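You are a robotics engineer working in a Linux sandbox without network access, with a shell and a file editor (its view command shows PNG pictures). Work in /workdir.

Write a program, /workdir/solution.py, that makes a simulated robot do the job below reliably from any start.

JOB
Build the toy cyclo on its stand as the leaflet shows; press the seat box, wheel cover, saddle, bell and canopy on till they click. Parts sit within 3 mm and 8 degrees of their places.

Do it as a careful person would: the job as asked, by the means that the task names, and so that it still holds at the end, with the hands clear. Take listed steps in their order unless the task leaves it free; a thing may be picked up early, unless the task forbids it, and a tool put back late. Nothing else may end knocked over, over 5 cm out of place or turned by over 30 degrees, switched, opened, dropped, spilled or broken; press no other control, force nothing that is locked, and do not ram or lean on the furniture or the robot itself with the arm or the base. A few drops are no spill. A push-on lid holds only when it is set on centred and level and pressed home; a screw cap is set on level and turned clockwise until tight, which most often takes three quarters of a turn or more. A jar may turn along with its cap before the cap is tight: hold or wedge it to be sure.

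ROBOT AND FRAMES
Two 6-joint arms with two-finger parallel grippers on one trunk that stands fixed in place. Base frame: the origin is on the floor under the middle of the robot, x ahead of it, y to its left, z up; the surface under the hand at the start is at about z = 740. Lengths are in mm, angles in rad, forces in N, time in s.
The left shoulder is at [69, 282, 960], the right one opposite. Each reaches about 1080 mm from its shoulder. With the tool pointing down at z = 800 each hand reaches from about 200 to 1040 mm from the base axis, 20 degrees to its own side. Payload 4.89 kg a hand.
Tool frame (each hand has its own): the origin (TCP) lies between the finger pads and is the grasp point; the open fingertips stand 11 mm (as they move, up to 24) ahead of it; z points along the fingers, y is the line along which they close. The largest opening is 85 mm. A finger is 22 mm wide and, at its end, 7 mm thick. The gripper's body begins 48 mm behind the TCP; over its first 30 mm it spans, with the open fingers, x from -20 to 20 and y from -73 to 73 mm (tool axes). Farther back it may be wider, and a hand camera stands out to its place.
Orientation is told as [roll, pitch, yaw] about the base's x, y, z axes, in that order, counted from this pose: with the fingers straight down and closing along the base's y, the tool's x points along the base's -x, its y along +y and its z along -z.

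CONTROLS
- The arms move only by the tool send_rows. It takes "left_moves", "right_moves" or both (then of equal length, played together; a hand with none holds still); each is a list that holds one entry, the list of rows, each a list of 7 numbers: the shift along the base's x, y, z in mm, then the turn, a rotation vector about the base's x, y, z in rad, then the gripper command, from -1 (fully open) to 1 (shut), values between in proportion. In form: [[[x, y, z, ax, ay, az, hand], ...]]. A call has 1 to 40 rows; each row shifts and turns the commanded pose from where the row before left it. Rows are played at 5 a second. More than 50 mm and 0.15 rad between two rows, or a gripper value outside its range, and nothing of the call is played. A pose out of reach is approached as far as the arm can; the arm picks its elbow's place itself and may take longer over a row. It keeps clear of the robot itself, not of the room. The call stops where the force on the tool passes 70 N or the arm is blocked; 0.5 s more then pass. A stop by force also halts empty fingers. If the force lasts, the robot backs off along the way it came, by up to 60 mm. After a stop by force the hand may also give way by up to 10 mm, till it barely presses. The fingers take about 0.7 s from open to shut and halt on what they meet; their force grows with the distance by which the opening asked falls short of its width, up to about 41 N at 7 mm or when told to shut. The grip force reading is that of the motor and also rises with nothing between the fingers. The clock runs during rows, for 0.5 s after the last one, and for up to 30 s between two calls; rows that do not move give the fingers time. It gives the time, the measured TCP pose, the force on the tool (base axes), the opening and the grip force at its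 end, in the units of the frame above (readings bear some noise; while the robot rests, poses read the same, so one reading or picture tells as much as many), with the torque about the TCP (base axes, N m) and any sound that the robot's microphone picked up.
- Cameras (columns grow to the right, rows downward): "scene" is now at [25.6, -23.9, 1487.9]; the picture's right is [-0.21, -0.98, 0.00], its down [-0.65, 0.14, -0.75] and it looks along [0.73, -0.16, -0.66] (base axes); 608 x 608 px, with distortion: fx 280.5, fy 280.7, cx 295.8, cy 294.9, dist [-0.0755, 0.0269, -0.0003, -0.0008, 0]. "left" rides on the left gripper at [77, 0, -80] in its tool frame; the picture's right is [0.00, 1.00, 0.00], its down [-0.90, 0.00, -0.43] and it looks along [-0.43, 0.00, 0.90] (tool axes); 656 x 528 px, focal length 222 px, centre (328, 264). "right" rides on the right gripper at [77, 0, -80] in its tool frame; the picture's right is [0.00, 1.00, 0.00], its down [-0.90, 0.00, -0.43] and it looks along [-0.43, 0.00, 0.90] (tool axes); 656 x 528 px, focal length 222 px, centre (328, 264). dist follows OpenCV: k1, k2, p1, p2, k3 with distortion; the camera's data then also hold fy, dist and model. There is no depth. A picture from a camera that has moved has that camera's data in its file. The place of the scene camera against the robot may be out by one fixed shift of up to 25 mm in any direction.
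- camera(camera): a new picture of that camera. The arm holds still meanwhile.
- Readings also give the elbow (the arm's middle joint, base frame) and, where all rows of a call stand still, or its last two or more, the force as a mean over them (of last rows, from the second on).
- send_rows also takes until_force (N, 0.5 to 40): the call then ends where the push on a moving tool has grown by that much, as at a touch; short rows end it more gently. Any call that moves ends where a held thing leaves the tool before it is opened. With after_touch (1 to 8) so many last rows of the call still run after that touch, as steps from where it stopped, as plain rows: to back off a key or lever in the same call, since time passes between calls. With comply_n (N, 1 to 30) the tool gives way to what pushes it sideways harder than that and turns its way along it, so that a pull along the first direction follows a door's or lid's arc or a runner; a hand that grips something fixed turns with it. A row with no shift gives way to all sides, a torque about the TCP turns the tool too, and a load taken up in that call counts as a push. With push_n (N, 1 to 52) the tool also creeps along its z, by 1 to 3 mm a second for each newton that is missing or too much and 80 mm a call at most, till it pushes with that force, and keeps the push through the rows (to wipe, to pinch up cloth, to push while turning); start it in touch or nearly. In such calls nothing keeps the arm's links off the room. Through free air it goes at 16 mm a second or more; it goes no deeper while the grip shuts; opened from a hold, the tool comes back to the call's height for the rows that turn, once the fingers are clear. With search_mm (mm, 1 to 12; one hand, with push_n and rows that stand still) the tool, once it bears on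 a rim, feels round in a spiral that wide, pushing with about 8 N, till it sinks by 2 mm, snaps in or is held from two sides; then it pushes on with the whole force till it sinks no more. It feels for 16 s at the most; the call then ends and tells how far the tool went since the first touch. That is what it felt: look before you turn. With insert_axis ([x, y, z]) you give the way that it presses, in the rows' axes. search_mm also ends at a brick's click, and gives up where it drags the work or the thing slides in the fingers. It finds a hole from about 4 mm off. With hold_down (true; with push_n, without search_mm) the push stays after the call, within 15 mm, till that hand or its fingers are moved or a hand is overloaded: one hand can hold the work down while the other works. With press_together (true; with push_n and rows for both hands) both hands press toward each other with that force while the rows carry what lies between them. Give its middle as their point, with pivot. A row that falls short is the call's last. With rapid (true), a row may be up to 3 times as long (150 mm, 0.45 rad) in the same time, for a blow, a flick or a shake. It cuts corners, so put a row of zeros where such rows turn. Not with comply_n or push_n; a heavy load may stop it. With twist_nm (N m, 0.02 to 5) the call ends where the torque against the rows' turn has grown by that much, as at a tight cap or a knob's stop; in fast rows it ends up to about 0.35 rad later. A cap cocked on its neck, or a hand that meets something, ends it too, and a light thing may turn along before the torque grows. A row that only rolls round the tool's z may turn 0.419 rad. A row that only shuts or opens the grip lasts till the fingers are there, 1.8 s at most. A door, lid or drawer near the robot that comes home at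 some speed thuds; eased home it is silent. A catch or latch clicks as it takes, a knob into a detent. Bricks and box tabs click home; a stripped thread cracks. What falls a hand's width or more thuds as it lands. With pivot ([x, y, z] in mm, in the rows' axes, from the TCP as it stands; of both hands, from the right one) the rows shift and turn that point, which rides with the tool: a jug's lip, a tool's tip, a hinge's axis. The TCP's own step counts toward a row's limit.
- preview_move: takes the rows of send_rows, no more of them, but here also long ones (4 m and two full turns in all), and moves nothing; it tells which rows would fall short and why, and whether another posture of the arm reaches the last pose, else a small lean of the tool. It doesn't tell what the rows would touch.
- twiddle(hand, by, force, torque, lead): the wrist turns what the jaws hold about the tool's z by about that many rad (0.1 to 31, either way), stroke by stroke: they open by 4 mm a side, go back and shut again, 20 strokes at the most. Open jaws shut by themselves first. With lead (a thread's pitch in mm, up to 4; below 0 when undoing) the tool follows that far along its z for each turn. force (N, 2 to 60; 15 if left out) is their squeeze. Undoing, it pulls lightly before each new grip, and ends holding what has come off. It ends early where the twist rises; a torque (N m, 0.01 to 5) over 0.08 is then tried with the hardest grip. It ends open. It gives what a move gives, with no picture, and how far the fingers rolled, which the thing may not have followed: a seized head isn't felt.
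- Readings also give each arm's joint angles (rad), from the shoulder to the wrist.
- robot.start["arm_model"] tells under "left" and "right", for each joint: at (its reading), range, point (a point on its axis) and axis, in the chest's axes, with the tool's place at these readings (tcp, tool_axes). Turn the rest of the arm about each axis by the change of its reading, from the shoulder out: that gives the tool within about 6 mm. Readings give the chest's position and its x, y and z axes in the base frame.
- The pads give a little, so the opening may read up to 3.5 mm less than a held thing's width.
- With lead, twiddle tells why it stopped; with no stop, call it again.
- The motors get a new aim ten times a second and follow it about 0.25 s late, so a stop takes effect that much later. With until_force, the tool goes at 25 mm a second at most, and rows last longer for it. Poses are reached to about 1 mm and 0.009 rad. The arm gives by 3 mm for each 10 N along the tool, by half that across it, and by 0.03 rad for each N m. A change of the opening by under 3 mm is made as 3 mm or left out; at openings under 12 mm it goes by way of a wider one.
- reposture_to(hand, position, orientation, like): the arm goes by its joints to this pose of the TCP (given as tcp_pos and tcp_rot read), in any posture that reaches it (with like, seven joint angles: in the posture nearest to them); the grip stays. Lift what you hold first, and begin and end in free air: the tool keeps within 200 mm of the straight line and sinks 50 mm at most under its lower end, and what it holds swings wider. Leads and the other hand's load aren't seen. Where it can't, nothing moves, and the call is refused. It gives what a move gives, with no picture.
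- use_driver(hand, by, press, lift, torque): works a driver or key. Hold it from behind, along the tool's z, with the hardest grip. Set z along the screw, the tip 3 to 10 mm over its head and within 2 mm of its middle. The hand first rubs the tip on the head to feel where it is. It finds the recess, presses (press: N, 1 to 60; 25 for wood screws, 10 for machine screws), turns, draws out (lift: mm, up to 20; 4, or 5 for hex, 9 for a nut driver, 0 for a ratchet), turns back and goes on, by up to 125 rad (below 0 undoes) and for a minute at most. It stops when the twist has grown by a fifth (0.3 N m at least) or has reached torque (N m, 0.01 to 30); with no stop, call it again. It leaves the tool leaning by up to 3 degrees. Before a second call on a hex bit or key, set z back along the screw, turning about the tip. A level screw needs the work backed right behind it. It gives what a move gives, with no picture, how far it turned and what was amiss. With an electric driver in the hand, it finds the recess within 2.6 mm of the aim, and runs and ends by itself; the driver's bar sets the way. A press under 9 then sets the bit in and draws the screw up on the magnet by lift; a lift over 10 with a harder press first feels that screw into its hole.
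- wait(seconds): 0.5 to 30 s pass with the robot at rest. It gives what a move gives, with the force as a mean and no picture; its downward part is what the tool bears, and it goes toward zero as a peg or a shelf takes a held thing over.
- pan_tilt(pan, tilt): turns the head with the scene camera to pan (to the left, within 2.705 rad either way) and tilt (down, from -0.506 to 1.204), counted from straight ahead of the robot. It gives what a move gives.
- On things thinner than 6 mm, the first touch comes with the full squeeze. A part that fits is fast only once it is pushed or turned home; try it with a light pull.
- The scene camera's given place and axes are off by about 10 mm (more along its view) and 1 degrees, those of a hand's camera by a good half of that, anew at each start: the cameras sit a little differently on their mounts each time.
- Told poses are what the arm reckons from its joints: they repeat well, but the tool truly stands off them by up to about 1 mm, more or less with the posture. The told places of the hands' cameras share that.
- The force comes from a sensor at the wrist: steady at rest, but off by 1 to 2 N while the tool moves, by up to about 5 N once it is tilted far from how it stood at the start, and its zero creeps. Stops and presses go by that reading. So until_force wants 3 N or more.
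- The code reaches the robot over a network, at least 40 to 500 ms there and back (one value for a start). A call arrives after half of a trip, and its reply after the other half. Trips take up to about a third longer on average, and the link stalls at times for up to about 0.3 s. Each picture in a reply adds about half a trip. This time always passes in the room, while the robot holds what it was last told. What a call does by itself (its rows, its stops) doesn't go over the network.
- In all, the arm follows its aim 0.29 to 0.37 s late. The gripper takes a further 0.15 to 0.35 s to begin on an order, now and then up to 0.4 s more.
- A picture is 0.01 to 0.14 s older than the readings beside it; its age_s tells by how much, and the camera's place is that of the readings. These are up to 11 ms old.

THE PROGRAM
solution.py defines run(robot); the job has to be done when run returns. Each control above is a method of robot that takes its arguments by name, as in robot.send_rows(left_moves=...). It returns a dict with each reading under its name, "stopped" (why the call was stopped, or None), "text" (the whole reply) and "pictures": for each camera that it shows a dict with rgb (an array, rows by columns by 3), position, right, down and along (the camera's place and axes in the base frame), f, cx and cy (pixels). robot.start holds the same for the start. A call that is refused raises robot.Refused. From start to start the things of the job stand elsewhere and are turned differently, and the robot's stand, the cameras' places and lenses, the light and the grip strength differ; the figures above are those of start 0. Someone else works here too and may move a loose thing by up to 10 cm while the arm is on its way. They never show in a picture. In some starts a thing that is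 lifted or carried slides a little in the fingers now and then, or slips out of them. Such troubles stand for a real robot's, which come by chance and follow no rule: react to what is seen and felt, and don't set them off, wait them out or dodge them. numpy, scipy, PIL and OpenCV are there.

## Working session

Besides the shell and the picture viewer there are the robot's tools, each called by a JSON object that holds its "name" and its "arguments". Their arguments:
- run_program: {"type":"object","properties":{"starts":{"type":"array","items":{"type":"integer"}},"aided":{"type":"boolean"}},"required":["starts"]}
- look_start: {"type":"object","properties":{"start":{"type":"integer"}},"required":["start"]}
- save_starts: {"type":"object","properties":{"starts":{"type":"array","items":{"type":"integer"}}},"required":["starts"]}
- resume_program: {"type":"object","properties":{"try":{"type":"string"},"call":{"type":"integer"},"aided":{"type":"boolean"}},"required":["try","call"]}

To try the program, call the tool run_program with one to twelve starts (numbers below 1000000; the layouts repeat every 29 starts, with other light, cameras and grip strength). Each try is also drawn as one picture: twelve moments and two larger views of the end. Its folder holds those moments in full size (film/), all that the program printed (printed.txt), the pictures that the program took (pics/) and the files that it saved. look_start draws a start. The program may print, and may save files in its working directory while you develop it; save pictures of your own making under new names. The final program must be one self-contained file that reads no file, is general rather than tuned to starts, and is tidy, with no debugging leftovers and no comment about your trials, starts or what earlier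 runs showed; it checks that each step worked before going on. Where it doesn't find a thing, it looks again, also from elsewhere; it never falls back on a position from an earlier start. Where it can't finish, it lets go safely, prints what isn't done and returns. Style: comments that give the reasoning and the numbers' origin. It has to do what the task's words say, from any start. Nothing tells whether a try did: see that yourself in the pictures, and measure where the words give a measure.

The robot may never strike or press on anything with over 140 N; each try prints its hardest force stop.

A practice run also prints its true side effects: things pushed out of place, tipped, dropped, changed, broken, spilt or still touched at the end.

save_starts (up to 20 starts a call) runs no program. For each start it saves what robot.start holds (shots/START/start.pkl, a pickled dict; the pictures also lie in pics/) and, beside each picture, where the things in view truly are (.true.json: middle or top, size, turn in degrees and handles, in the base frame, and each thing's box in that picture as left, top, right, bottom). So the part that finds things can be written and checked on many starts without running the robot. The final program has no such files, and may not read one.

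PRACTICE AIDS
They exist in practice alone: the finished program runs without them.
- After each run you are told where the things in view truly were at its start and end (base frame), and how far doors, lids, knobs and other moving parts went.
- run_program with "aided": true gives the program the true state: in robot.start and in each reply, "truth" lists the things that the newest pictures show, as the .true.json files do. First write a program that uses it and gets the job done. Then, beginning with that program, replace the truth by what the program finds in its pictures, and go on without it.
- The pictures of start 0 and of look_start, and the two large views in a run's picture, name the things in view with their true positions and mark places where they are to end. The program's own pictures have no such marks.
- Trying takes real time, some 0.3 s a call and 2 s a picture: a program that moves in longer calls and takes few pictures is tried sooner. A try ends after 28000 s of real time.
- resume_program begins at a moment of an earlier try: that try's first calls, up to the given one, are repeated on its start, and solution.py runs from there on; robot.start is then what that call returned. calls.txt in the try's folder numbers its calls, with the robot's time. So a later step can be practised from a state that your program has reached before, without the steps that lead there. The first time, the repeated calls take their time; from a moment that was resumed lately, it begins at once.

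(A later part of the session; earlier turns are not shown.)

```bash
cd /workdir && sed -n 380,720p src/h_job.py; cat src/z_dev.py
```

```text
        def by_way_of_leaning(start, worst=np.inf):
            """A carry that sets the part on an edge, from where it falls upright."""
            return name not in IN_RACK and best_hop(start, on_spots(leaning(name, rests[0])), worst - 1.2)

        if name in ROUND and not stands(name, start):
            # How it is spun doesn't matter, so it counts as being spun as in its place.
            start = self.poses[name] = most_alike(name, start, goals[0])
        direct = None if aside else best_hop(start, goals)
        if direct and self.in_rack(name) and direct.cost < 9:  # only a crank that hangs askew gains by another hop
            return direct
        worst = direct.cost - REGRASP_COST if direct else np.inf
        if hop := by_way_of_standing(start, worst) or start[2, 2] < 0.9 and by_way_of_leaning(start, worst) or direct:
            return hop
        # Hemmed in or upside down: first into the open, on the side that it lies on if that will do.
        for lean, rest in itertools.product((False, True), sorted(rests, key=lambda rest: -rest[2, :3] @ start[2, :3])):
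            hop = best_hop(start, on_spots(leaning(name, rest) if lean else [rest]))
            for end in on_spots([rest]) if hop else ():
                if (hop := hop if lean else best_hop(start, [end])) and (by_way_of_standing(end) or by_way_of_leaning(end)):
                    return hop
        self.lose(name, True)  # perhaps it was seen wrongly
        raise Trouble(f"no grasp reaches the {name}")

    # ---- Handling ----------------------------------------------------------

    def approach(self, hop):
        """Brings the open hand over a part; gives a picture of it."""
        arm, tool = hop.arm, hop.start.part @ hop.grasp.tool
        self.park(self.other(arm))
        if hop.start.opening < arm.opening - 3:
            arm.set_opening(hop.start.opening)
        self.travel(arm, shifted(tool, LOOK_BACK * hop.start.out))
        arm.set_opening(hop.start.opening)
        return arm.look()

    def grasp(self, name, hop, T):
        """Goes down round the part at T, has a last look from there, and shuts the fingers."""
        arm, tool = hop.arm, T @ hop.grasp.tool
        arm.move(shifted(tool, 50 * hop.start.out))
        try:
            if arm.move(tool, step=5, until_force=5):
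                raise Trouble(f"the fingers met something on their way to the {name}")
            if name not in self.placed:
                fitted, support = fit([arm.look()], self.poses, [self.freedom(name, 1.5)], (5, 3, 2))
                if support[name].share > 0.33:
                    T = most_alike(name, fitted[name], T)
                if gap(arm.tool, T @ hop.grasp.tool)[0] > 0.8:
                    arm.move(T @ hop.grasp.tool)
            arm.set_opening(0)
            if not -3.5 < arm.opening - hop.grasp.width < 2:
                raise Trouble(f"the fingers closed to {arm.opening:.0f} mm, not {hop.grasp.width:.0f}, on the {name}")
        except Trouble:
            self.back_out(arm, hop.start.opening, hop.start.out)
            raise
        self.load = Load(name, hop, T)

    def back_out(self, arm, opening, out):
        arm.set_opening(opening)
        arm.move(shifted(arm.tool, LOOK_BACK * out), step=15)

    def let_go(self, stop):
        load, self.load = self.load, None
        self.poses[load.name] = stop.part
        self.back_out(load.arm, stop.opening, stop.out)

    def carry_over(self, goal):
        """Lifts the held part clear and carries it over a goal; gives its height there."""
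        load, room = self.load, self.room(without=self.load.name)
        load.move(shifted(load.pose, room.rise(load.name, load.pose) * Z), step=12)
        height = room.rise(load.name, goal)
        self.travel(load.arm, shifted(goal, height * Z) @ inv(load.grip))
        return height

    def set_down(self, stop):
        name = self.load.name
        self.carry_over(stop.part)
        self.measure_grip()
        self.load.move(shifted(stop.part, 10 * Z), step=8, until_force=5)
        self.load.move(shifted(stop.part, -1.5 * Z), step=1, until_force=3)
        self.let_go(stop)
        if not stands(name, stop.part) and not self.in_rack(name):
            self.lose(name, True)  # it may have rolled or tipped

    def line_up(self, place, height):
        """Brings the held part just over its pegs; gives its place as this arm sees it."""
        load = self.load
        for _ in range(4):
            seen = self.measure_grip() @ place
            if not load.recognised:
                raise Trouble(f"the {load.name} isn't recognised in the fingers")
            distance, angle = gap(load.pose, shifted(seen, height * Z))
            load.move(shifted(seen, height * Z))
            entry = ENTRY + 3 * load.has_slid
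            if height != entry:
                height = entry
                load.move(shifted(seen, height * Z), step=6, until_force=5)
            elif distance < 1.5 and angle < 1.5 * DEG:
                break
        return seen

    def lower(self, seen):
        """Lowers the held part onto its pegs; tells whether it went on."""
        load = self.load
        for force in (4, 6):  # the first touch may be a peg's chamfer
            load.move(shifted(seen, CLICK_TRAVEL * (load.name in CLICKING) * Z), step=1.5, until_force=force)
            above = (load.pose - seen)[2, 3]
            if above < 3:
                break
        else:
            if load.has_slid:
                load.correct_height(LANDING - above)
            return False
        if load.name == "bell" and load.has_slid:  # it is too small to be measured surely; only its click is proof
            self.push(load.arm, 22)
            return "snap" in self.sounds
        return True

    def put_on(self, stop):
        """Puts the held part in its place; if it lands on top of its pegs, tries a little aside."""
        name, arm = self.load.name, self.load.arm
        height = self.carry_over(stop.part)
        for aside in ((0, 0), (0, 0), (1.2, 0), (-1.2, 0), (0, 1.2), (0, -1.2)):
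            seen = self.line_up(shifted(stop.part, (*aside, 0)), height)
            if self.lower(seen):
                break
            height = ENTRY + 6
            self.load.move(shifted(seen, height * Z), step=6)
        else:
            raise Trouble(f"the {name} doesn't go onto its pegs")
        if name == "canopy":  # let go, it would tip forward; the grip bears 30 N along the pads
            self.push(arm, 30)
            self.wedge_backrest(seen)
        self.placed.append(name)
        self.let_go(stop)
        self.check_seat(arm.look(), name)
        if name == "single wheel":
            self.centre_wheel(arm)

    def centre_wheel(self, arm):
        """Pinches the fork at the single wheel's axle, which is just as long as the fork is wide.

        A millimetre off centre, the wheel's hub lies under the cover's foot, and the cover pops off again.
        """
        axle = self.poses["stand"] @ pose(CYCLO_ON_STAND + PLACES["single wheel"])
        tool = min((axle @ pose((0, 0, fingertip(FORK_WIDTH) - 5), rot(yaw * Z) @ TOOL_DOWN) for yaw in (0, np.pi)),
                   key=lambda T: gap(T, arm.tool)[1])
        arm.set_opening(FORK_WIDTH + 16)
        self.travel(arm, shifted(tool, LOOK_BACK * Z))
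        if not arm.move(tool, step=5, until_force=5):
            arm.set_opening(FORK_WIDTH - 3)
        self.back_out(arm, FORK_WIDTH + 16, Z)

    def wedge_backrest(self, seen):
        """Twists the held canopy, so that the backrest's foot wedges between its two pegs.

        Left loose, the backrest tips forward under the canopy's weight, by the 4 degrees that its
        play allows, and that puts the canopy 6 mm out. The play takes up 1 degree of the twist,
        and the arm's give the rest.
        """
        self.load.arm.send(np.zeros((4, 6)), push_n=4)
        T = turned(seen, -3 * DEG * Z, apply(seen, CLICKING["canopy"]))
        self.load.move(shifted(T, -0.6 * seen[:3, 0] + (self.load.pose - seen)[2, 3] * Z))

    def right_canopy(self):
        place = self.poses["canopy"]
        hop = self.room(without="canopy").best_hop(self.arms, "canopy", place, [place], True, 0)
        if not hop:
            raise Trouble("no grasp reaches the canopy")
        self.check_seat(self.approach(hop), "canopy")
        if self.sagging is not None:
            self.grasp("canopy", hop, self.sagging)
            try:
                seen = self.measure_grip() @ place
                self.load.move(seen, step=2)
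                self.wedge_backrest(seen)
            finally:
                self.let_go(hop.end)
            self.check_seat(hop.arm.look(), "canopy")

    def has_snapped(self):
        return self.sounds[-1:] == ["snap"]

    def push(self, arm, most):
        """Raises the push step by step till the click."""
        for force in PUSHES:
            if force <= most and not self.has_snapped():
                arm.send(np.zeros((4, 6)), push_n=force)

    def touch(self, arm, name, point):
        """Sets the shut fingertips on a point of a part, their narrow side along the cyclo."""
        axes = [self.poses["stand"][:3, :3] @ rot(yaw * Z) @ TOOL_DOWN for yaw in (np.pi / 2, -np.pi / 2)]
        tool = pose(apply(self.place(name), point) + fingertip(0) * Z, min(axes, key=lambda a: a[0, 0]))
        arm.set_opening(0)
        self.travel(arm, shifted(tool, 25 * Z))
        arm.move(shifted(tool, 12 * Z))
        if not arm.move(shifted(tool, -4 * Z), step=1.5, until_force=3) or (arm.tool - tool)[2, 3] > 6:
            self.lose(name, True)
            raise Trouble(f"the {name} isn't felt at its height")

    def press_home(self, name):
        """Presses a part with the fingertips till it clicks; if it has popped off again, with all force."""
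        arm = self.nearest_arm(self.place(name))
        pressing = []
        try:
            if name == "wheel cover":
                # It lies 56 mm behind the stand's rear post, so a push on it would lever the frame's front up.
                holder = min(self.arms, key=lambda a: a.outside * self.poses["stand"][1, 0])
                arm = self.other(holder)
                pressing.append(holder)
                self.touch(holder, "seat box", HOLD_POINT)
                holder.send(np.zeros((5, 6)), push_n=25, hold_down=True)
            else:
                self.park(self.other(arm))
            pressing.append(arm)
            self.touch(arm, name, CLICKING[name])
            self.push(arm, max(PUSHES))
            if self.presses[name]:
                arm.send(np.zeros((4, 6)), push_n=max(PUSHES))
            self.presses[name] += 1
        finally:
            for one in reversed(pressing):
                one.move(shifted(one.tool, 60 * Z), step=12)
        if "snap" not in self.sounds or name == "canopy":
            arm.set_opening(FULL_OPENING)
            self.check_seat(arm.look(), name)
        if not self.has_snapped():
            raise Trouble(f"the {name} isn't fast")

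    def take_off(self, name):
        """Lays a part aside that won't get fast, for a fresh start."""
        self.presses[name] = 0
        self.placed.remove(name)
        self.carry(name, aside=True)
        if name == "wheel cover":
            self.centre_wheel(self.nearest_arm(self.place(name)))

    def carry(self, name, aside=False):
        """One carry of a part toward its place."""
        self.clicked = [other for other in self.clicked if other != name]
        hop = self.plan(name, aside)
        self.review(self.approach(hop), name)
        try:
            self.grasp(name, hop, self.poses[name])
            self.put_on(hop.end) if hop.final else self.set_down(hop.end)
        except Trouble:
            tools = np.array([grasp.tool[:3, :3] for grasp in grasps(name)])
            self.handicap[name] += 0.7 * ((tools * hop.grasp.tool[:3, :3]).sum((1, 2)) > 2.8)  # within 25 degrees
            raise

    def empty_hand(self):
        """After a trouble: a part that is still held goes back to where it came from."""
        load, arm = self.load, self.load.arm
        arm.send(np.zeros((3, 6)))
        if arm.opening > load.hop.grasp.width - 4:
            self.set_down(load.hop.start)
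        else:
            self.poses[load.name], self.load = load.pose, None
            self.lose(load.name, True)
            arm.move(shifted(arm.tool, LOOK_BACK * way_out(arm.tool)), step=15)

    # ---- The whole ---------------------------------------------------------

    def undone(self):
        return [name for name in PLACES if name not in self.placed or name in CLICKING and name not in self.clicked
                or name == "canopy" and self.sagging is not None]

    def advance(self, name):
        """The next step for a part."""
        if self.load:
            self.empty_hand()
        elif self.lost or name not in self.poses:
            self.seek(next(iter(self.lost), name))
        elif name not in self.placed:
            distance, angle = offset(name, self.poses[name], self.place(name))
            if distance < 2.5 and angle < 4 * DEG:
                self.poses[name] = self.place(name)
                self.placed.append(name)
            elif early := self.hemmed_in():
                self.carry(early, aside=True)
            else:
                self.carry(name)
        elif name in self.clicked:
            self.right_canopy()
        elif self.presses[name] < 3:
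            self.press_home(name)
        else:
            self.take_off(name)

    def book_sounds(self, name):
        """A snap has fastened the part in hand; a pop has freed the last one that was fastened."""
        for sound in self.sounds:
            if sound == "pop":
                del self.clicked[-1:]
            elif sound == "snap" and name in CLICKING and name not in self.clicked:
                self.clicked.append(name)
        self.sounds.clear()

    def inspect(self):
        """A last look at the whole cyclo from both sides."""
        views = self.look_round(apply(self.place("frame"), (70, 0, 60)), 150, (0, 3))
        if views:
            self.check_seat(views[0], "canopy")
            self.take_roll(self.canvases(views), [name for name in PLACES if name != "canopy"], True)

    def build(self):
        self.take_stock()
        steps = dict.fromkeys(PLACES, 0)
        while undone := self.undone():
            name = undone[0]
            steps[name] += 1
            if steps[name] > ATTEMPTS:
                raise Trouble(f"gave up on the {name}")
            try:
                try:
                    self.advance(name)
                finally:
                    self.book_sounds(name)
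                if not self.undone():
                    self.inspect()
            except Trouble as trouble:
                print(f"{name}: {trouble}")

    def withdraw(self):
        """Sets down what is still held and takes both hands clear."""
        for step in [self.empty_hand] * bool(self.load) + [functools.partial(self.park, arm) for arm in self.arms]:
            try:
                step()
            except Trouble as trouble:
                print(trouble)


def run(robot):
    job = Job(robot)
    try:
        job.build()
    except Trouble as trouble:
        print(trouble)
    if job.table is not None:
        job.withdraw()
    print(f"Not done: {', '.join(job.undone())}." if job.undone() else "The cyclo is built.")


# ---- dev hooks (not part of the final program) ----
import pickle, time, traceback
np.set_printoptions(precision=2, suppress=True, linewidth=170)
def _show(T): return f"{np.round(T[:3,3],1)} {np.round(Rotation.from_matrix(T[:3,:3]).as_euler('xyz',degrees=True),1)}"
class _Spy:
    def __init__(s, robot): s.r, s.start, s.n, s.truth, s.last, s.Refused, s.t, s.aim = robot, robot.start, globals().get('CALL0', 0), {}, None, robot.Refused, 0, {}
    def __getattr__(s, k):
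        def call(**a):
            d = getattr(s.r, k)(**a); s.n += 1
            for t in d.get('truth', []): s.truth[t['name']] = t
            if 'heard' in d: print('   HEARD', s.n, d['heard'], a.get('push_n', ''))
            if k == 'send_rows':
                side = 'left' if 'left_moves' in a else 'right'; rows = np.array(a[side + '_moves'][0]); p = np.array(d[side + '_tcp_pos'])
                with open('track.txt', 'a') as f: print(s.n, side, int(bool(d['stopped'])), int('push_n' in a), *rows[:, :3].sum(0).round(3), *p, *d[side + '_contact_force'], d[side + '_grip_width'], file=f)
            if k == 'camera': s.last = d['pictures'][a['camera']]
            else:
                s.t = d['time_s']
                if d['stopped'] and ('until_force' not in a or 'as was asked' not in d['stopped']): print('   STOP', s.n, d['stopped'][:100], _job.load and _show(_job.load.pose))
            return d
        return call
_spy = None; _job = None
def _wrap(cls, k, after):
    f = getattr(cls, k)
    def g(self, *a, **kw):
        t = time.time(); r = f(self, *a, **kw); after(self, a, r, time.time() - t); return r
    setattr(cls, k, g)
def _looked(arm, a, view, t):
    view.n = _spy.n
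    pickle.dump(dict(side=arm.side, tool=arm.tool, opening=arm.opening, mount=arm.mount, poses=dict(_job.poses), built=list(_job.placed), truth=dict(_spy.truth),
                     held=_job.load and (_job.load.name, _job.load.grip), pic={k: v for k, v in _spy.last.items() if k != 'rgb'}), open(f'look{_spy.n:03d}.pkl', 'wb'))
_wrap(Arm, 'look', _looked)
def _planned(j, a, h, t):
    tl = lambda s: round(np.degrees(np.arccos(-(s.part @ h.grasp.tool)[2, 2])))
    print(f"[{_spy.n}] {a[0]}: {h.arm.side} {'FINAL' if h.final else 'via '+_show(h.end.part)} w={h.grasp.width} open {h.start.opening:.0f}/{h.end.opening:.0f} tilt {tl(h.start)}/{tl(h.end)} cost {h.cost:.1f} at {h.start.part[:2,3].round()} ({t:.1f}s)")
_wrap(Job, 'plan', _planned)
_sight = Job.sight; _fits = []
def _s(j, *a):
    r = _sight(j, *a); _fits.append(r); return r
Job.sight = _s
_measure = Job.measure_grip
def _m(j):
    _fits.clear(); l = j.load; g0, s0 = l.grip, l.settled; r = _measure(j); m = SHAPES[l.name].middle; p = j.place(l.name)[:3, 3]
    d = apply(l.grip, m) - apply(g0, m); a = rotvec(l.grip @ inv(g0)) / DEG
    if s0 is not l.settled or norm(d) > 1.5 or norm(a) > 1.5 or _fits[0][2].share < 0.45:
        print(f"   [{_spy.n}] {'SLID' if s0 is not l.settled else 'grip'} {d} {a} shift {apply(r, p) - p} sup", ' '.join(f"{f[2].share:.2f}/{f[2].evidence:.0f}" for f in _fits), f"of {_fits[0][2].borders:.0f}")
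    return r
Job.measure_grip = _m
_check = Job.check_seat
def _c(j, view, name):
    _fits.clear(); place = j.poses[name]
    try: _check(j, view, name)
    finally:
        T, shift, s = max(_fits, key=lambda f: f[2].evidence); off = inv(shift @ place) @ T; d, a = offset(name, T, shift @ place)
        if d > 1.5 or a > 2.5 * DEG or s.share < 0.45 or name == 'canopy': print(f"   [{view.n}] seat {name} {apply(off, SHAPES[name].middle) - SHAPES[name].middle} {rotvec(off) / DEG} sup {s.share:.2f}/{s.borders:.0f}")
Job.check_seat = _c
_lmove = Load.move
def _lm(l, T, **o):
    r = _lmove(l, T, **o)
    if r and o.get('until_force') != 3: print(f"   [{_spy.n}] touch {o['until_force']} N at {(l.pose - T)[:3, 3]}")
    return r
Load.move = _lm
_wrap(Job, 'calibrate', lambda j, a, r, t: len(a[1]) > 1 and print('   mounts', [_show(x.mount) for x in j.arms], 'stand', _show(j.poses['stand'])))
_find = find
def find(c, name, known, rests, tumbled=False, expected=()):
    t = time.time(); r = _find(c, name, known, rests, tumbled, expected)
    moved = r and len(expected) == 1 and offset(name, r.pose, expected[0])
    if not r or (name != 'stand' and (not r.plausible or r.support.share < 0.45 or (_job.table is not None and (len(c) > 1 or moved[0] > 2 or moved[1] > 0.05)))):
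        print(f"   [{_spy.n}] find {name} ({len(c)} views, {len(rests)}{'t' * tumbled}, {time.time() - t:.0f}s)", r and f"area {r.paint_share:.2f} edges {r.support.share:.2f}/{r.support.borders:.0f} {_show(r.pose)} mid {apply(r.pose, SHAPES[name].middle).round()}",
              {k: v for k, v in _spy.truth.get({'frame': 'cyclo frame'}.get(name, name), {}).items() if k in ('centre', 'tilt', 'yaw')})
    return r
_advance = Job.advance
_KEYS = ('poses', 'table', 'placed', 'clicked', 'sagging', 'lost', 'handicap', 'presses')
def _adv(j, name):
    if not j.load: pickle.dump(dict({k: getattr(j, k) for k in _KEYS}, arms=[(a.mount, a.grip) for a in j.arms], n=_spy.n), open(f'state{_spy.n:03d}.pkl', 'wb'))
    return _advance(j, name)
Job.advance = _adv
_init = Job.__init__
def _new(self, robot):
    global _job
    _job = self; _init(self, robot)
    if st := globals().get('RESUME'):
        for k in _KEYS:
            if k in st: setattr(self, k, st[k])
        self.clicked = [n for n in PLACES if n in self.clicked]
        for a, (m, g) in zip(self.arms, st['arms']): a.mount, a.grip = m, g
        self.take_stock = lambda: None
Job.__init__ = _new
_run = run
def run(robot):
    global _spy
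    _spy = _Spy(robot); t = time.time()
    try: _run(_spy)
    except Exception: traceback.print_exc(file=__import__('sys').stdout)
    out = []
    for n in PLACES:
        if (q := _spy.truth.get({'frame': 'cyclo frame'}.get(n, n))) and 'stand' in _job.poses:
            e = np.array(q['centre']) - apply(_job.place(n), SHAPES[n].middle)
            if norm(e) > 1.6 or q['tilt'] > 2 and n not in IN_RACK: out.append(f"{n} {e.round(1)} tilt {q['tilt']}")
    print(f'calls {_spy.n} sim {_spy.t:.0f}s real {time.time() - t:.0f}s off:', out)
```

```bash
cd /workdir; cat sb.py res.py lk.py tv.py t26.py
```

```text
def sub(f,a,b,n=1):
    f='/workdir/src/'+f; s=open(f).read(); assert s.count(a)==n,(f,a,s.count(a)); open(f,'w').write(s.replace(a,b))
def cut(f,a,b,new):
    """replace from the start of a up to the start of b (or the end)"""
    f='/workdir/src/'+f; s=open(f).read(); i=s.index(a); j=s.index(b,i+1) if b else len(s); open(f,'w').write(s[:i]+new+s[j:])
# res.py <run prefix> <call>: dev build that resumes from that run's saved state
import sys,glob,pickle,base64
src=''.join(open(f).read() for f in sorted(glob.glob('src/[a-z]_*.py')))
run=glob.glob(f'runs/{sys.argv[1]}*')[0]; st=pickle.load(open(f'{run}/state{int(sys.argv[2]):03d}.pkl','rb'))
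src+=f"\nimport base64\nRESUME=pickle.loads(base64.b64decode({base64.b64encode(pickle.dumps(st))!r})); CALL0={st['n']}\n"
if len(sys.argv)>3: src+=open(sys.argv[3]).read()
open('solution.py','w').write(src); print(run,st.get('built') or st.get('placed'))
# lk.py run n1 n2 ... : overlay of the model on saved looks (env S scale, C crop or P part, N columns, RAW)
from dev import *
def look(run,n):
    if not os.path.isdir(run): run=glob.glob(f'/workdir/runs/{run}*')[0]
    d=pickle.load(open(f'{run}/look{n:03d}.pkl','rb')); L=sorted(glob.glob(f'{run}/look*.pkl'),key=lambda f:int(f.split('look')[-1][:-4])); F=[f for f in sorted(glob.glob(f'{run}/pics/*.png'),key=lambda f:int(os.path.basename(f).split('_')[0])) if '/000_' not in f and 'scene' not in f]; f=F[len(F)-len(L)+L.index(f'{run}/look{n:03d}.pkl')]
    v=View(dict(d['pic'],rgb=cv2.imread(f)[:,:,::-1]),d['side']); v.mount=d['mount']; v.hand=[(hand_in_view(round(d['opening'])),d['tool'])]; v.n=n
    P=dict(d['poses'])
    if d['held']: P[d['held'][0]]=d['tool']@d['held'][1]
    return v,P,d
def looks(run): return sorted(int(f.split('look')[-1][:-4]) for f in glob.glob(glob.glob(f'/workdir/runs/{run}*')[0]+'/look*.pkl'))
def zoom(v,P,name,size=440,raw=False,T=None):
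    T=P[name] if T is None else T
    px=v.project(apply(T,SHAPES[name].corners)); c=(px.min(0)+px.max(0))/2; h=max((px.max(0)-px.min(0)).max()/2*1.25,20); S=size/(2*h)
    M=np.array([[S,0,size/2-S*c[0]],[0,S,size/2-S*c[1]]]); im=cv2.warpAffine((255*(v.rgb[:,:,::-1]/255)**0.8).astype('u1'),M,(size,size),flags=cv2.INTER_CUBIC)
    if not raw:
        pts,ac,due,cr=outline(v,SHAPES[name],T,[(SHAPES[m],U) for m,U in P.items() if m!=name])
        for p,k in zip(v.project(apply(T,pts))@M[:,:2].T+M[:,2],cr): cv2.circle(im,(int(round(p[0])),int(round(p[1]))),1,(255,255,0) if k else (255,0,255),-1)
    cv2.putText(im,str(v.n),(5,20),0,0.7,(0,255,0),2); return im
if __name__=='__main__':
    ims=[]; S=float(os.environ.get('S',1)); crop=eval(os.environ.get('C','(0,0,656,450)'))
    for n in map(int,sys.argv[2:]):
        v,P,d=look(sys.argv[1],n)
        if os.environ.get('P'):
            name=os.environ['P']; T=P.get(name); 
            if T is None: T=last
            last=T; ims.append(zoom(v,P,name,raw=bool(os.environ.get('RAW')),T=T)); continue
        im=overlay(v,P if not os.environ.get('RAW') else {},S,crop).copy(); cv2.putText(im,str(n),(5,20),0,0.7,(0,255,0),2); ims.append(im)
    cv2.imwrite('v/a.png',tile(ims,int(os.environ.get('N',3))))
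# top view of a state: tv.py run call [part]
from dev import *
class R: pass
def job(run,n):
    r=R(); r.start=pickle.load(open('shots/3/start.pkl','rb')); j=Job(r)
    st=pickle.load(open(glob.glob(f'runs/{run}*')[0]+f'/state{n:03d}.pkl','rb'))
    for k in ('poses','table','placed','clicked','sagging','lost','handicap','presses'): setattr(j,k,st[k])
    return j
def top(P,centre,half=160,size=560,hands=()):
    im=np.full((size,size,3),235,'u1'); s=size/(2*half)
    px=lambda p:np.c_[size/2-(p[:,1]-centre[1])*s,size/2-(p[:,0]-centre[0])*s].astype(np.int32)
    items=[(apply(T,so.corners),so.paint) for n,T in P.items() for so in SHAPES[n].solids]
    for c,paint in sorted(items,key=lambda c:c[0][:,2].max()):
        t=TINTS[PAINT[paint]]; b=np.exp(t[0])*200; col=np.clip([b*np.exp(-t[1]/3-2*t[2]/3),b*np.exp(-t[1]/3+t[2]/3),b*np.exp(2*t[1]/3+t[2]/3)],0,255)
        h=cv2.convexHull(px(c)); cv2.fillConvexPoly(im,h,col.tolist()); cv2.polylines(im,[h],True,(60,60,60))
    for T,op in hands:
        for so in hand_solids(round(op),False): cv2.polylines(im,[cv2.convexHull(px(apply(T,so.corners)))],True,(255,0,255))
    return im
if __name__=='__main__':
    ims=[]
    for a in sys.argv[1:]:
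        run,n,part=a.split(','); j=job(run,int(n)); ims.append(top(j.poses,apply(j.poses[part],SHAPES[part].middle)))
    cv2.imwrite('v/a.png',tile(ims,3))
# sequential offline measure_grip against truth; env P=part, V=verbose
from t15 import *
import multiprocessing as mp
def one(run):
    rows=[]; L=None; D=glob.glob(f'runs/{run}*')[0]
    for n in looks(run):
        d=pickle.load(open(D+f'/look{n:03d}.pkl','rb'))
        if not d['held']: L=None; continue
        name=d['held'][0]
        if name not in os.environ.get('P',name) or (name=='canopy' and 'canopy' in d['built']): continue
        j,v,d=fake(run,n)
        if L is None: L=j.load; L.has_slid=False; k=0
        L.arm=j.load.arm; j.load=L; s0=L.settled; k+=1
        fits=[]; sg=j.sight
        def sight(*a): r=sg(*a); fits.append(r); return r
        j.sight=sight; shift=j.measure_grip(); m=SHAPES[name].middle; t=d['truth'][{'frame':'cyclo frame'}.get(name,name)]
        st=j.poses['stand'][:3,3]; true_st=np.array([round((st[0]-20)/50)*50+20,round((st[1]-22)/50)*50+22,740])
        p=j.place(name)[:3,3]; e=(apply(L.pose,m)-(apply(shift,p)-p)-st)-(np.array(t['centre'])-true_st)
        tilt=np.degrees(np.arccos(min(1,L.pose[2,2]))); et=0 if name in ROUND and name!='bell' else tilt-t['tilt']
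        rows.append((name,norm(e[:2]),e[2],et,f"{run[-2:]} {n:3d} {name:16s} #{k} err {e.round(1)!s:18s} tilt {tilt:.1f}/{t['tilt']} {'SLID' if L.settled is not s0 else '    '} {'' if L.recognised else 'UNREC'} "+' '.join(f"{f[2].share:.2f}/{f[2].evidence:.0f}" for f in fits)+f" of {fits[0][2].borders:.0f}"))
    return rows
if __name__=='__main__':
    runs=sys.argv[1:] or [os.path.basename(r) for r in sorted(glob.glob('runs/015_*')+glob.glob('runs/020_*'))]
    with mp.Pool(2) as p: rows=sum(p.map(one,runs,1),[])
    for r in rows:
        if r[1]>2 or abs(r[2])>2 or abs(r[3])>2 or 'UNREC' in r[4] or os.environ.get('V'): print(r[4])
    for n in PLACES:
        a=np.array([r[1:4] for r in rows if r[0]==n])
        if len(a): print(f"{n:17s} n {len(a):3d} rms xy/z/tilt",np.sqrt((a**2).mean(0)).round(2),'max',abs(a).max(0).round(1))
```

```bash
cd /workdir && cat runs/020_start59/printed.txt | cut -c1-220 | head -150
```

```text
   mounts ['[ 3.2  3.6 -4.7] [0.3 0.3 0.2]', '[ 3.   8.2 -1.8] [-0.   0.   0.1]'] stand [720.4 121.8 740. ] [  0.    0.  -89.9]
[28] frame: left FINAL w=21.8 open 36/42 tilt 0/0 cost 1.5 at [558. 429.] (2.0s)
[48] front wheel pair: left FINAL w=9.3 open 29/29 tilt 15/0 cost 1.4 at [865. 374.] (0.7s)
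   [67] seat front wheel pair [-0.51  0.86 -1.28] [ 1.09 -0.05 -0.46] sup 0.69/250
[67] pedal crank: left FINAL w=36 open 56/56 tilt 15/0 cost 1.9 at [676. 375.] (1.3s)
   [82] grip [0.35 0.14 0.34] [-0.2  0.1  0.1] shift [ 1.12  0.09 -0.18] sup 0.42/0 0.43/1 0.41/0 0.40/-0 0.40/-2 of 112
[87] single wheel: left FINAL w=9.3 open 29/29 tilt 15/0 cost 2.0 at [760. 375.] (1.5s)
   [102] grip [-0.54 -0.28 -0.1 ] [ 0.57 -0.29  0.53] shift [-0.29 -0.54 -0.22] sup 0.43/2 0.44/2 0.47/4 0.30/-3 0.27/-4 of 47
[107] seat box: right FINAL w=67.6 open 85/82 tilt 0/0 cost 1.6 at [ 688. -480.] (1.4s)
   HEARD 133 snap 12
[135] wheel cover: left FINAL w=46.8 open 67/67 tilt 7/7 cost 1.9 at [898.  17.] (0.1s)
   HEARD 169 snap 30
[172] footrest: right FINAL w=53.6 open 74/74 tilt 0/0 cost 1.8 at [ 785. -231.] (0.9s)
[192] saddle: right via [555.  -52.2 740. ] [  0.   0. -90.] w=43.2 open 63/63 tilt 46/45 cost 7.2 at [ 577. -196.] (1.6s)
[209] saddle: right FINAL w=43.2 open 63/63 tilt 0/0 cost 0.9 at [555. -52.] (0.1s)
   HEARD 235 snap 22
[237] seat pad: right FINAL w=49.6 open 70/64 tilt 0/0 cost 1.5 at [ 832. -446.] (0.6s)
[256] handlebar: right FINAL w=19.8 open 40/40 tilt 0/0 cost 2.1 at [ 766. -341.] (1.0s)
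[277] bell: right FINAL w=17.9 open 38/38 tilt 0/0 cost 1.8 at [ 685. -198.] (8.2s)
   HEARD 300 snap 8
[302] backrest: right FINAL w=53.8 open 74/74 tilt 0/0 cost 1.0 at [ 950. -349.] (0.1s)
[322] canopy: left FINAL w=53.8 open 74/74 tilt 0/0 cost 1.3 at [911. 199.] (0.2s)
   [326] find canopy (1 views, 1, 0s) area 0.95 edges 0.98/341 [911.3 205.7 740. ] [-0.  -0.  87.1] mid [911. 206. 750.] {'centre': [911.0, 199.0, 749.0], 'yaw': -93.0, 'tilt': 0}
canopy: the canopy isn't where it was
   [333] find canopy (3 views, 1, 1s) area 0.76 edges 0.84/808 [911.4 199.1 739.9] [ -0.   -0.  -92.9] mid [911. 199. 749.] {'centre': [911.0, 199.0, 749.0], 'yaw': -93.0, 'tilt': 0}
[333] canopy: left FINAL w=53.8 open 74/74 tilt 0/0 cost 1.3 at [911. 199.] (0.2s)
   [337] find canopy (1 views, 1, 0s) area 0.92 edges 0.97/343 [910.9 205.6 740. ] [-0. -0. 87.] mid [911. 206. 750.] {'centre': [911.0, 199.0, 749.0], 'yaw': -93.0, 'tilt': 0}
canopy: the canopy isn't where it was
   [344] find canopy (3 views, 1, 1s) area 0.75 edges 0.84/807 [911.2 199.3 739.8] [ -0.   -0.  -92.8] mid [911. 199. 749.] {'centre': [911.0, 199.0, 749.0], 'yaw': -93.0, 'tilt': 0}
[344] canopy: left FINAL w=53.8 open 74/74 tilt 0/0 cost 1.3 at [911. 199.] (0.2s)
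   [348] find canopy (1 views, 1, 0s) area 0.90 edges 0.96/344 [910.8 205.6 739.9] [-0.  -0.  87.1] mid [911. 206. 749.] {'centre': [911.0, 199.0, 749.0], 'yaw': -93.0, 'tilt': 0}
canopy: the canopy isn't where it was
   [355] find canopy (3 views, 1, 1s) area 0.79 edges 0.84/808 [911.4 199.1 739.8] [ -0.   -0.  -92.9] mid [911. 199. 749.] {'centre': [911.0, 199.0, 749.0], 'yaw': -93.0, 'tilt': 0}
[355] canopy: left FINAL w=53.8 open 74/74 tilt 0/0 cost 1.3 at [911. 199.] (0.2s)
   HEARD 375 snap, pop 22
   HEARD 376 snap 30
   [381] seat canopy [-6.24  0.04 -2.89] [ 0.3  -5.14  0.1 ] sup 0.96/461
   [384] seat canopy [-6.46 -0.13 -2.55] [ 0.18 -3.5   0.04] sup 0.95/433
   [394] seat canopy [-6.44 -0.62 -2.86] [-0.04 -4.19  0.04] sup 0.96/428
   [397] seat canopy [-6.25 -0.61 -2.98] [ 0.32 -4.86  0.02] sup 0.97/435
   [407] seat canopy [-6.55 -0.64 -2.76] [-0.12 -4.12  0.02] sup 0.96/427
   [410] seat canopy [-6.08 -0.78 -3.24] [ 0.28 -5.16  0.09] sup 0.97/434
   [420] seat canopy [-6.51 -0.13 -2.64] [-0.3  -4.55  0.04] sup 0.97/434
   [423] seat canopy [-6.47 -0.19 -2.36] [ 0.19 -4.2   0.05] sup 0.96/434
   [433] seat canopy [-6.48 -0.49 -2.79] [ 0.77 -4.7   0.06] sup 0.97/426
   [436] seat canopy [-6.24 -0.66 -2.78] [-0.14 -4.6   0.06] sup 0.96/433
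   [446] seat canopy [-6.61  0.08 -2.44] [ 0.36 -4.34  0.07] sup 0.96/431
   [449] seat canopy [-6.29 -0.17 -2.54] [ 0.24 -4.97  0.1 ] sup 0.97/430
   [459] seat canopy [-6.42 -0.5  -2.82] [ 0.25 -4.52  0.02] sup 0.96/429
   [462] seat canopy [-6.33 -0.59 -2.62] [ 0.02 -5.2   0.08] sup 0.96/434
   [472] seat canopy [-6.47 -0.37 -2.86] [ 0.64 -4.67  0.1 ] sup 0.97/426
   [475] seat canopy [-6.46 -0.6  -2.38] [ 0.   -4.76  0.04] sup 0.96/433
   [485] seat canopy [-6.49 -0.13 -2.93] [-0.02 -4.53  0.05] sup 0.97/430
   [488] seat canopy [-6.48 -0.1  -2.78] [ 0.25 -4.76  0.11] sup 0.96/436
   [498] seat canopy [-6.65 -0.34 -2.36] [ 0.14 -4.26  0.14] sup 0.96/433
gave up on the canopy
Not done: canopy.
calls 499 sim 1112s real 1213s off: ['backrest [-0.4  3.8  0.5] tilt 4', 'canopy [-0.4  7.2 -2.5] tilt 4']
```

```bash
cd /workdir && cat t15.py dev.py; cat t6.py; cat cov.py
```

```text
# offline measure_grip against truth
from lk import *
import dev, types
def fake(run,n):
    v,P,d=look(run,n); j=Job.__new__(Job); j.poses=dict(d['poses']); j.placed=d['built']; name,grip=d['held']
    arm=types.SimpleNamespace(tool=d['tool'],look=lambda:v); l=Load.__new__(Load); l.name,l.arm,l.grip,l.settled=name,arm,grip,grip; j.load=l
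    return j,v,d
if __name__=='__main__':
  for run in sys.argv[1:]:
    last=None
    for n in looks(run):
        d=pickle.load(open(glob.glob(f'runs/{run}*')[0]+f'/look{n:03d}.pkl','rb'))
        if not d['held']: last=None; continue
        name=d['held'][0]
        if os.environ.get('P',name)!=name: continue
        if last is None: last=d['held'][1]
        j,v,d=fake(run,n); j.load.grip=j.load.settled=last
        fits=[]; s0=j.sight
        def sight(*a): r=s0(*a); fits.append(r); return r
        j.sight=sight; t=time.time(); j.measure_grip(); m=SHAPES[name].middle
        tr=np.array(d['truth'][{'frame':'cyclo frame'}.get(name,name)]['centre']); R=d['tool'][:3,:3]
        e0=(apply(d['tool']@last,m)-tr)@R; e=(apply(j.load.pose,m)-tr)@R
        print(f"{run[-2:]} {n:3d} {name:16s} prior err {e0.round(1)!s:20s} err {e.round(1)!s:20s} {'SLID' if j.load.settled is not last else '    '} {'!!' if norm(e)>1.9 else '  '}",' '.join(f"{f[2].share:.2f}/{f[2].evidence:.0f}" for f in fits),f"of {fits[0][2].borders:.0f} {time.time()-t:.1f}s")
import pickle,glob,json,sys,os,time
for _f in sorted(glob.glob('/workdir/src/[a-y]_*.py')): exec(compile(open(_f).read(),_f,'exec'))
np.set_printoptions(precision=2,suppress=True,linewidth=170)
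def loadview(f):
    d=pickle.load(open(f,'rb')); side,p=list(d['pictures'].items())[0]
    v=View(p,side); v.d=d; v.name=os.path.basename(f)[:-4]; return v
def tile(ims,cols):
    h=max(i.shape[0] for i in ims); w=max(i.shape[1] for i in ims)
    ims=[np.pad(i,((0,h-i.shape[0]),(0,w-i.shape[1]),(0,0))) for i in ims]
    while len(ims)%cols: ims.append(np.zeros_like(ims[0]))
    return np.vstack([np.hstack(ims[i:i+cols]) for i in range(0,len(ims),cols)])
def yawpose(x,y,z,deg): return pose((x,y,z),rot(Z*deg*DEG))
def survey(s):
    out,te,ts=pickle.load(open(f'/workdir/runs/008_start{s}/survey.pkl','rb'))
    views=[]
    for side,p,tool,op in out:
        v=View(p,side); v.hand=[(hand_in_view(round(op)),tool)]; views.append(v)
    return views,te
def truth_poses(te):
    P={}
    for n,t in te.items():
        n={'cyclo frame':'frame'}.get(n,n); c=np.array(t['centre']); R=rot(Z*t['yaw']*DEG)
        if n=='leaflet':
            R=rot(Z*(t['yaw']-90)*DEG); P[n]=pose(np.r_[c[:2],740]+R@(96.5,0,0),R); continue
        if n=='saddle' and t['tilt']>45: continue
        if n in('single wheel','pedal crank','front wheel pair'): P[n]=pose(c,R@rot(-15*DEG*Y)); continue
        m=SHAPES[n].middle
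        P[n]=pose(np.r_[c[:2],740]-R@(m[0],m[1],0),R)
    if 'single wheel' in P: P['rack']=yawpose(*P['single wheel'][:2,3],740,-90)
    return P
def overlay(v,poses,S=1,crop=None,names=None):
    im=cv2.resize(v.rgb[:,:,::-1].clip(0,255).astype('u1'),None,fx=S,fy=S,interpolation=cv2.INTER_CUBIC)
    for n,T in poses.items():
        if names and n not in names: continue
        pts,ac,due,cr=outline(v,SHAPES[n],T,[(SHAPES[m],U) for m,U in poses.items() if m!=n])
        for p,c in zip((v.project(apply(T,pts))+0.5)*S,cr):
            x,y=int(p[0]),int(p[1]); im[y:y+1+(S>2),x:x+1+(S>2)]=(255,255,0) if c else (255,0,255)
    if crop is not None: im=im[int(crop[1]*S):int(crop[3]*S),int(crop[0]*S):int(crop[2]*S)]
    return im
def show(T): return f"{np.round(T[:3,3],1)} {np.round(Rotation.from_matrix(T[:3,:3]).as_euler('xyz',degrees=True),1)}"
STARTS=[29,32,34,36,37,40,42,45,51,52]
from dev import *
res=pickle.load(open('fit8.pkl','rb'))
ORDER=["stand","leaflet","loaded rack","frame","wheel cover","seat pad","canopy","handlebar","backrest","seat box","saddle","footrest","bell"]
print({n:len(resting_poses(n)) for n in PLACES}); 
for s in map(int,sys.argv[1:]):
    views,te=survey(s); P,mounts=res[s]; P=dict(P); P.update({n:T for n,T in truth_poses(te).items() if n=='leaflet'}); P['loaded rack']=P['rack']
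    for v,m in zip(views,mounts): v.mount=m
    t=time.time(); C=[Canvas(v,{}) for v in views]; print('\n',s,end=''); known={}
    for n in ORDER:
        rests=resting_poses(n); r=find(C,n,known,rests if n=='saddle' else rests[:1])
        if r is None: print(n,'none'); continue
        known[n]=T=r.pose
        e=offset(n,T,P[n]) if n in P else None
        print(f" {n[:8]} {r.paint_share:.2f}/{r.support.share:.2f}", (f"ERR {e[0]:.1f} {e[1]/DEG:.0f}" if e[0]>1 or e[1]>2*DEG else '') if e else show(T) if n!='stand' else '',end='|')
    print(f'{time.time()-t:.0f}s')
# cov.py mode seeds... : planning coverage. modes: nominal (layouts), drop (random falls), move
from tv import *
L=pickle.load(open('layouts.pkl','rb')); START=pickle.load(open('shots/3/start.pkl','rb'))
def E(p,e): return pose(p,Rotation.from_euler('xyz',e,degrees=True).as_matrix())
def layout(s):
    te=dict(L[s%29]); P=truth_poses(te); w=P['single wheel'][:2,3]
    P['stand']=yawpose(round((w[0]-60)/50)*50+20,round((w[1]-275)/50)*50+22,740,-90)
    t=te['saddle']; T=E((0,0,0),(90,-10,t['yaw'])); T=shifted(T,np.r_[t['centre'][:2],0]-apply(T,SHAPES['saddle'].middle)); P['saddle']=shifted(T,(740-apply(T,SHAPES['saddle'].corners)[:,2].min())*Z)
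    y=P['stand'][1,3]-130; P.pop('leaflet',None); pts=np.vstack([apply(T,SHAPES[n].corners) for n,T in P.items()])
    P['leaflet']=yawpose(max(pts[abs(pts[:,1]-y)<215,0].max()+25,P['stand'][0,3]+250),y,740,180)
    r=R(); r.start=START; j=Job(r); j.poses=P; j.table=ConvexHull(j.room().points[:,:2]).equations
    return j
tl=lambda s,h: round(np.degrees(np.arccos(min(1,-(s.part @ h.grasp.tool)[2, 2]))))
def patch(n,g):
    sh=SHAPES[n]; p=apply(inv(g.tool),sh.skin); nn=sh.skin_normal@g.tool[:3,:3]; tip=fingertip(g.width)
    on=(abs(p[:,0])<11)&(p[:,2]<tip)&(p[:,2]>tip-38)
    return min(sh.skin_area[on&(k*nn[:,1]>0.85)&(k*p[:,1]>g.width/2-1.2)].sum() for k in (1,-1))
def finish(j,m,early=True):
    out=[]
    for _ in range(8):
        t=time.time(); e=early and j.hemmed_in(); n=e or m; T=j.poses[n]
        try: h=j.plan(n,bool(e))
        except Trouble: j.poses[n]=T; return out+[f'FAIL {n}'],False
        out.append(f"{n[:8]} {h.arm.side[0]}{' ASIDE' if e else '' if h.final else ' VIA'} w{h.grasp.width:.0f} t{tl(h.start,h)}/{tl(h.end,h)} a{patch(n,h.grasp):.0f} c{h.cost:.1f} {time.time()-t:.0f}s")
        j.poses[n]=T=h.end.part
        rest=max(resting_poses(n),key=lambda r:max(r[2,:3]@(T@q)[2,:3] for q in SAME_AFTER[n]))
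        if not h.final and n not in IN_RACK and max(rest[2,:3]@(T@q)[2,:3] for q in SAME_AFTER[n])<0.99:
            if T[2,2]>0.5: rest=resting_poses(n)[0]
            out[-1]=out[-1].replace('VIA','VIA-LEAN'); U=pose(axes=swing_onto(T[:3,:3]@rest[2,:3],Z)@T[:3,:3]); U=shifted(U,apply(T,SHAPES[n].middle)-apply(U,SHAPES[n].middle))
            j.poses[n]=shifted(U,(740-apply(U,SHAPES[n].corners)[:,2].min())*Z)
        if h.final: j.placed.append(m); return out,True
    return out+['LOOP'],False
def dropped(seed,upright=False,part=None):
    g=np.random.default_rng(seed); j=layout(seed); names=list(PLACES); k=names.index(part) if part else int(g.integers(len(names))); m=names[k]
    for n in names[:k]: j.poses[n]=j.place(n); j.placed.append(n)
    a,b=apply(j.poses[m],SHAPES[m].middle),apply(j.place(m),SHAPES[m].middle); known=j.without(m); rests=resting_poses(m)
    if m in IN_RACK: rests=rests[1:] if m=='single wheel' else rests
    for _ in range(500):
        T=E((0,0,0),(0,0,g.uniform(0,360)))@rests[0 if upright else g.integers(len(rests))]
        c=a+(b-a)*(0 if upright else g.uniform(0,1)**2)+g.normal(0,40,3); T=shifted(T,c*(1,1,0))
        for up in (0,)+(() if upright else (12.1,)):
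            U=shifted(T,up*Z); pts=apply(U,SHAPES[m].points)
            if up and not (SHAPES['stand'].solids[0].depth(apply(inv(known['stand']),[np.r_[c[:2],746]]))[0]<-3): continue
            if min(clearance(SHAPES[n].solids,V,pts) for n,V in known.items())>(8 if upright else 0.05) and pts[:,0].max()<apply(known['leaflet'],SHAPES['leaflet'].corners)[:,0].min():
                j.poses[m]=U; return j,m
    return None,m
if __name__=='__main__':
    mode=sys.argv[1]; seeds=eval(sys.argv[2]); seeds=range(*seeds) if type(seeds) is tuple else seeds
    for s in seeds:
        if mode=='nominal':
            j=layout(s); rep=[]
            for m in PLACES:
                out,ok=finish(j,m)
                rep+=[o for o in out if not ok or len(out)>1 and m!='saddle' or float(o.split(' c')[-1].split()[0])>(2.5 if 'VIA' not in o else 8)]
                if not ok: j.poses[m]=j.place(m); j.placed.append(m)
            print(s,' | '.join(rep),flush=True)
        else:
            j,m=dropped(s,mode=='move',os.environ.get('P'))
            if j is None: continue
            T=j.poses[m]; out,ok=finish(j,m,False)
            print(s,'ok ' if ok else 'BAD',m,T[2,:3].round(1),'z%.0f'%(apply(T,SHAPES[m].corners)[:,2].min()-740),' | '.join(o[len(m[:8]):] for o in out),flush=True)
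```

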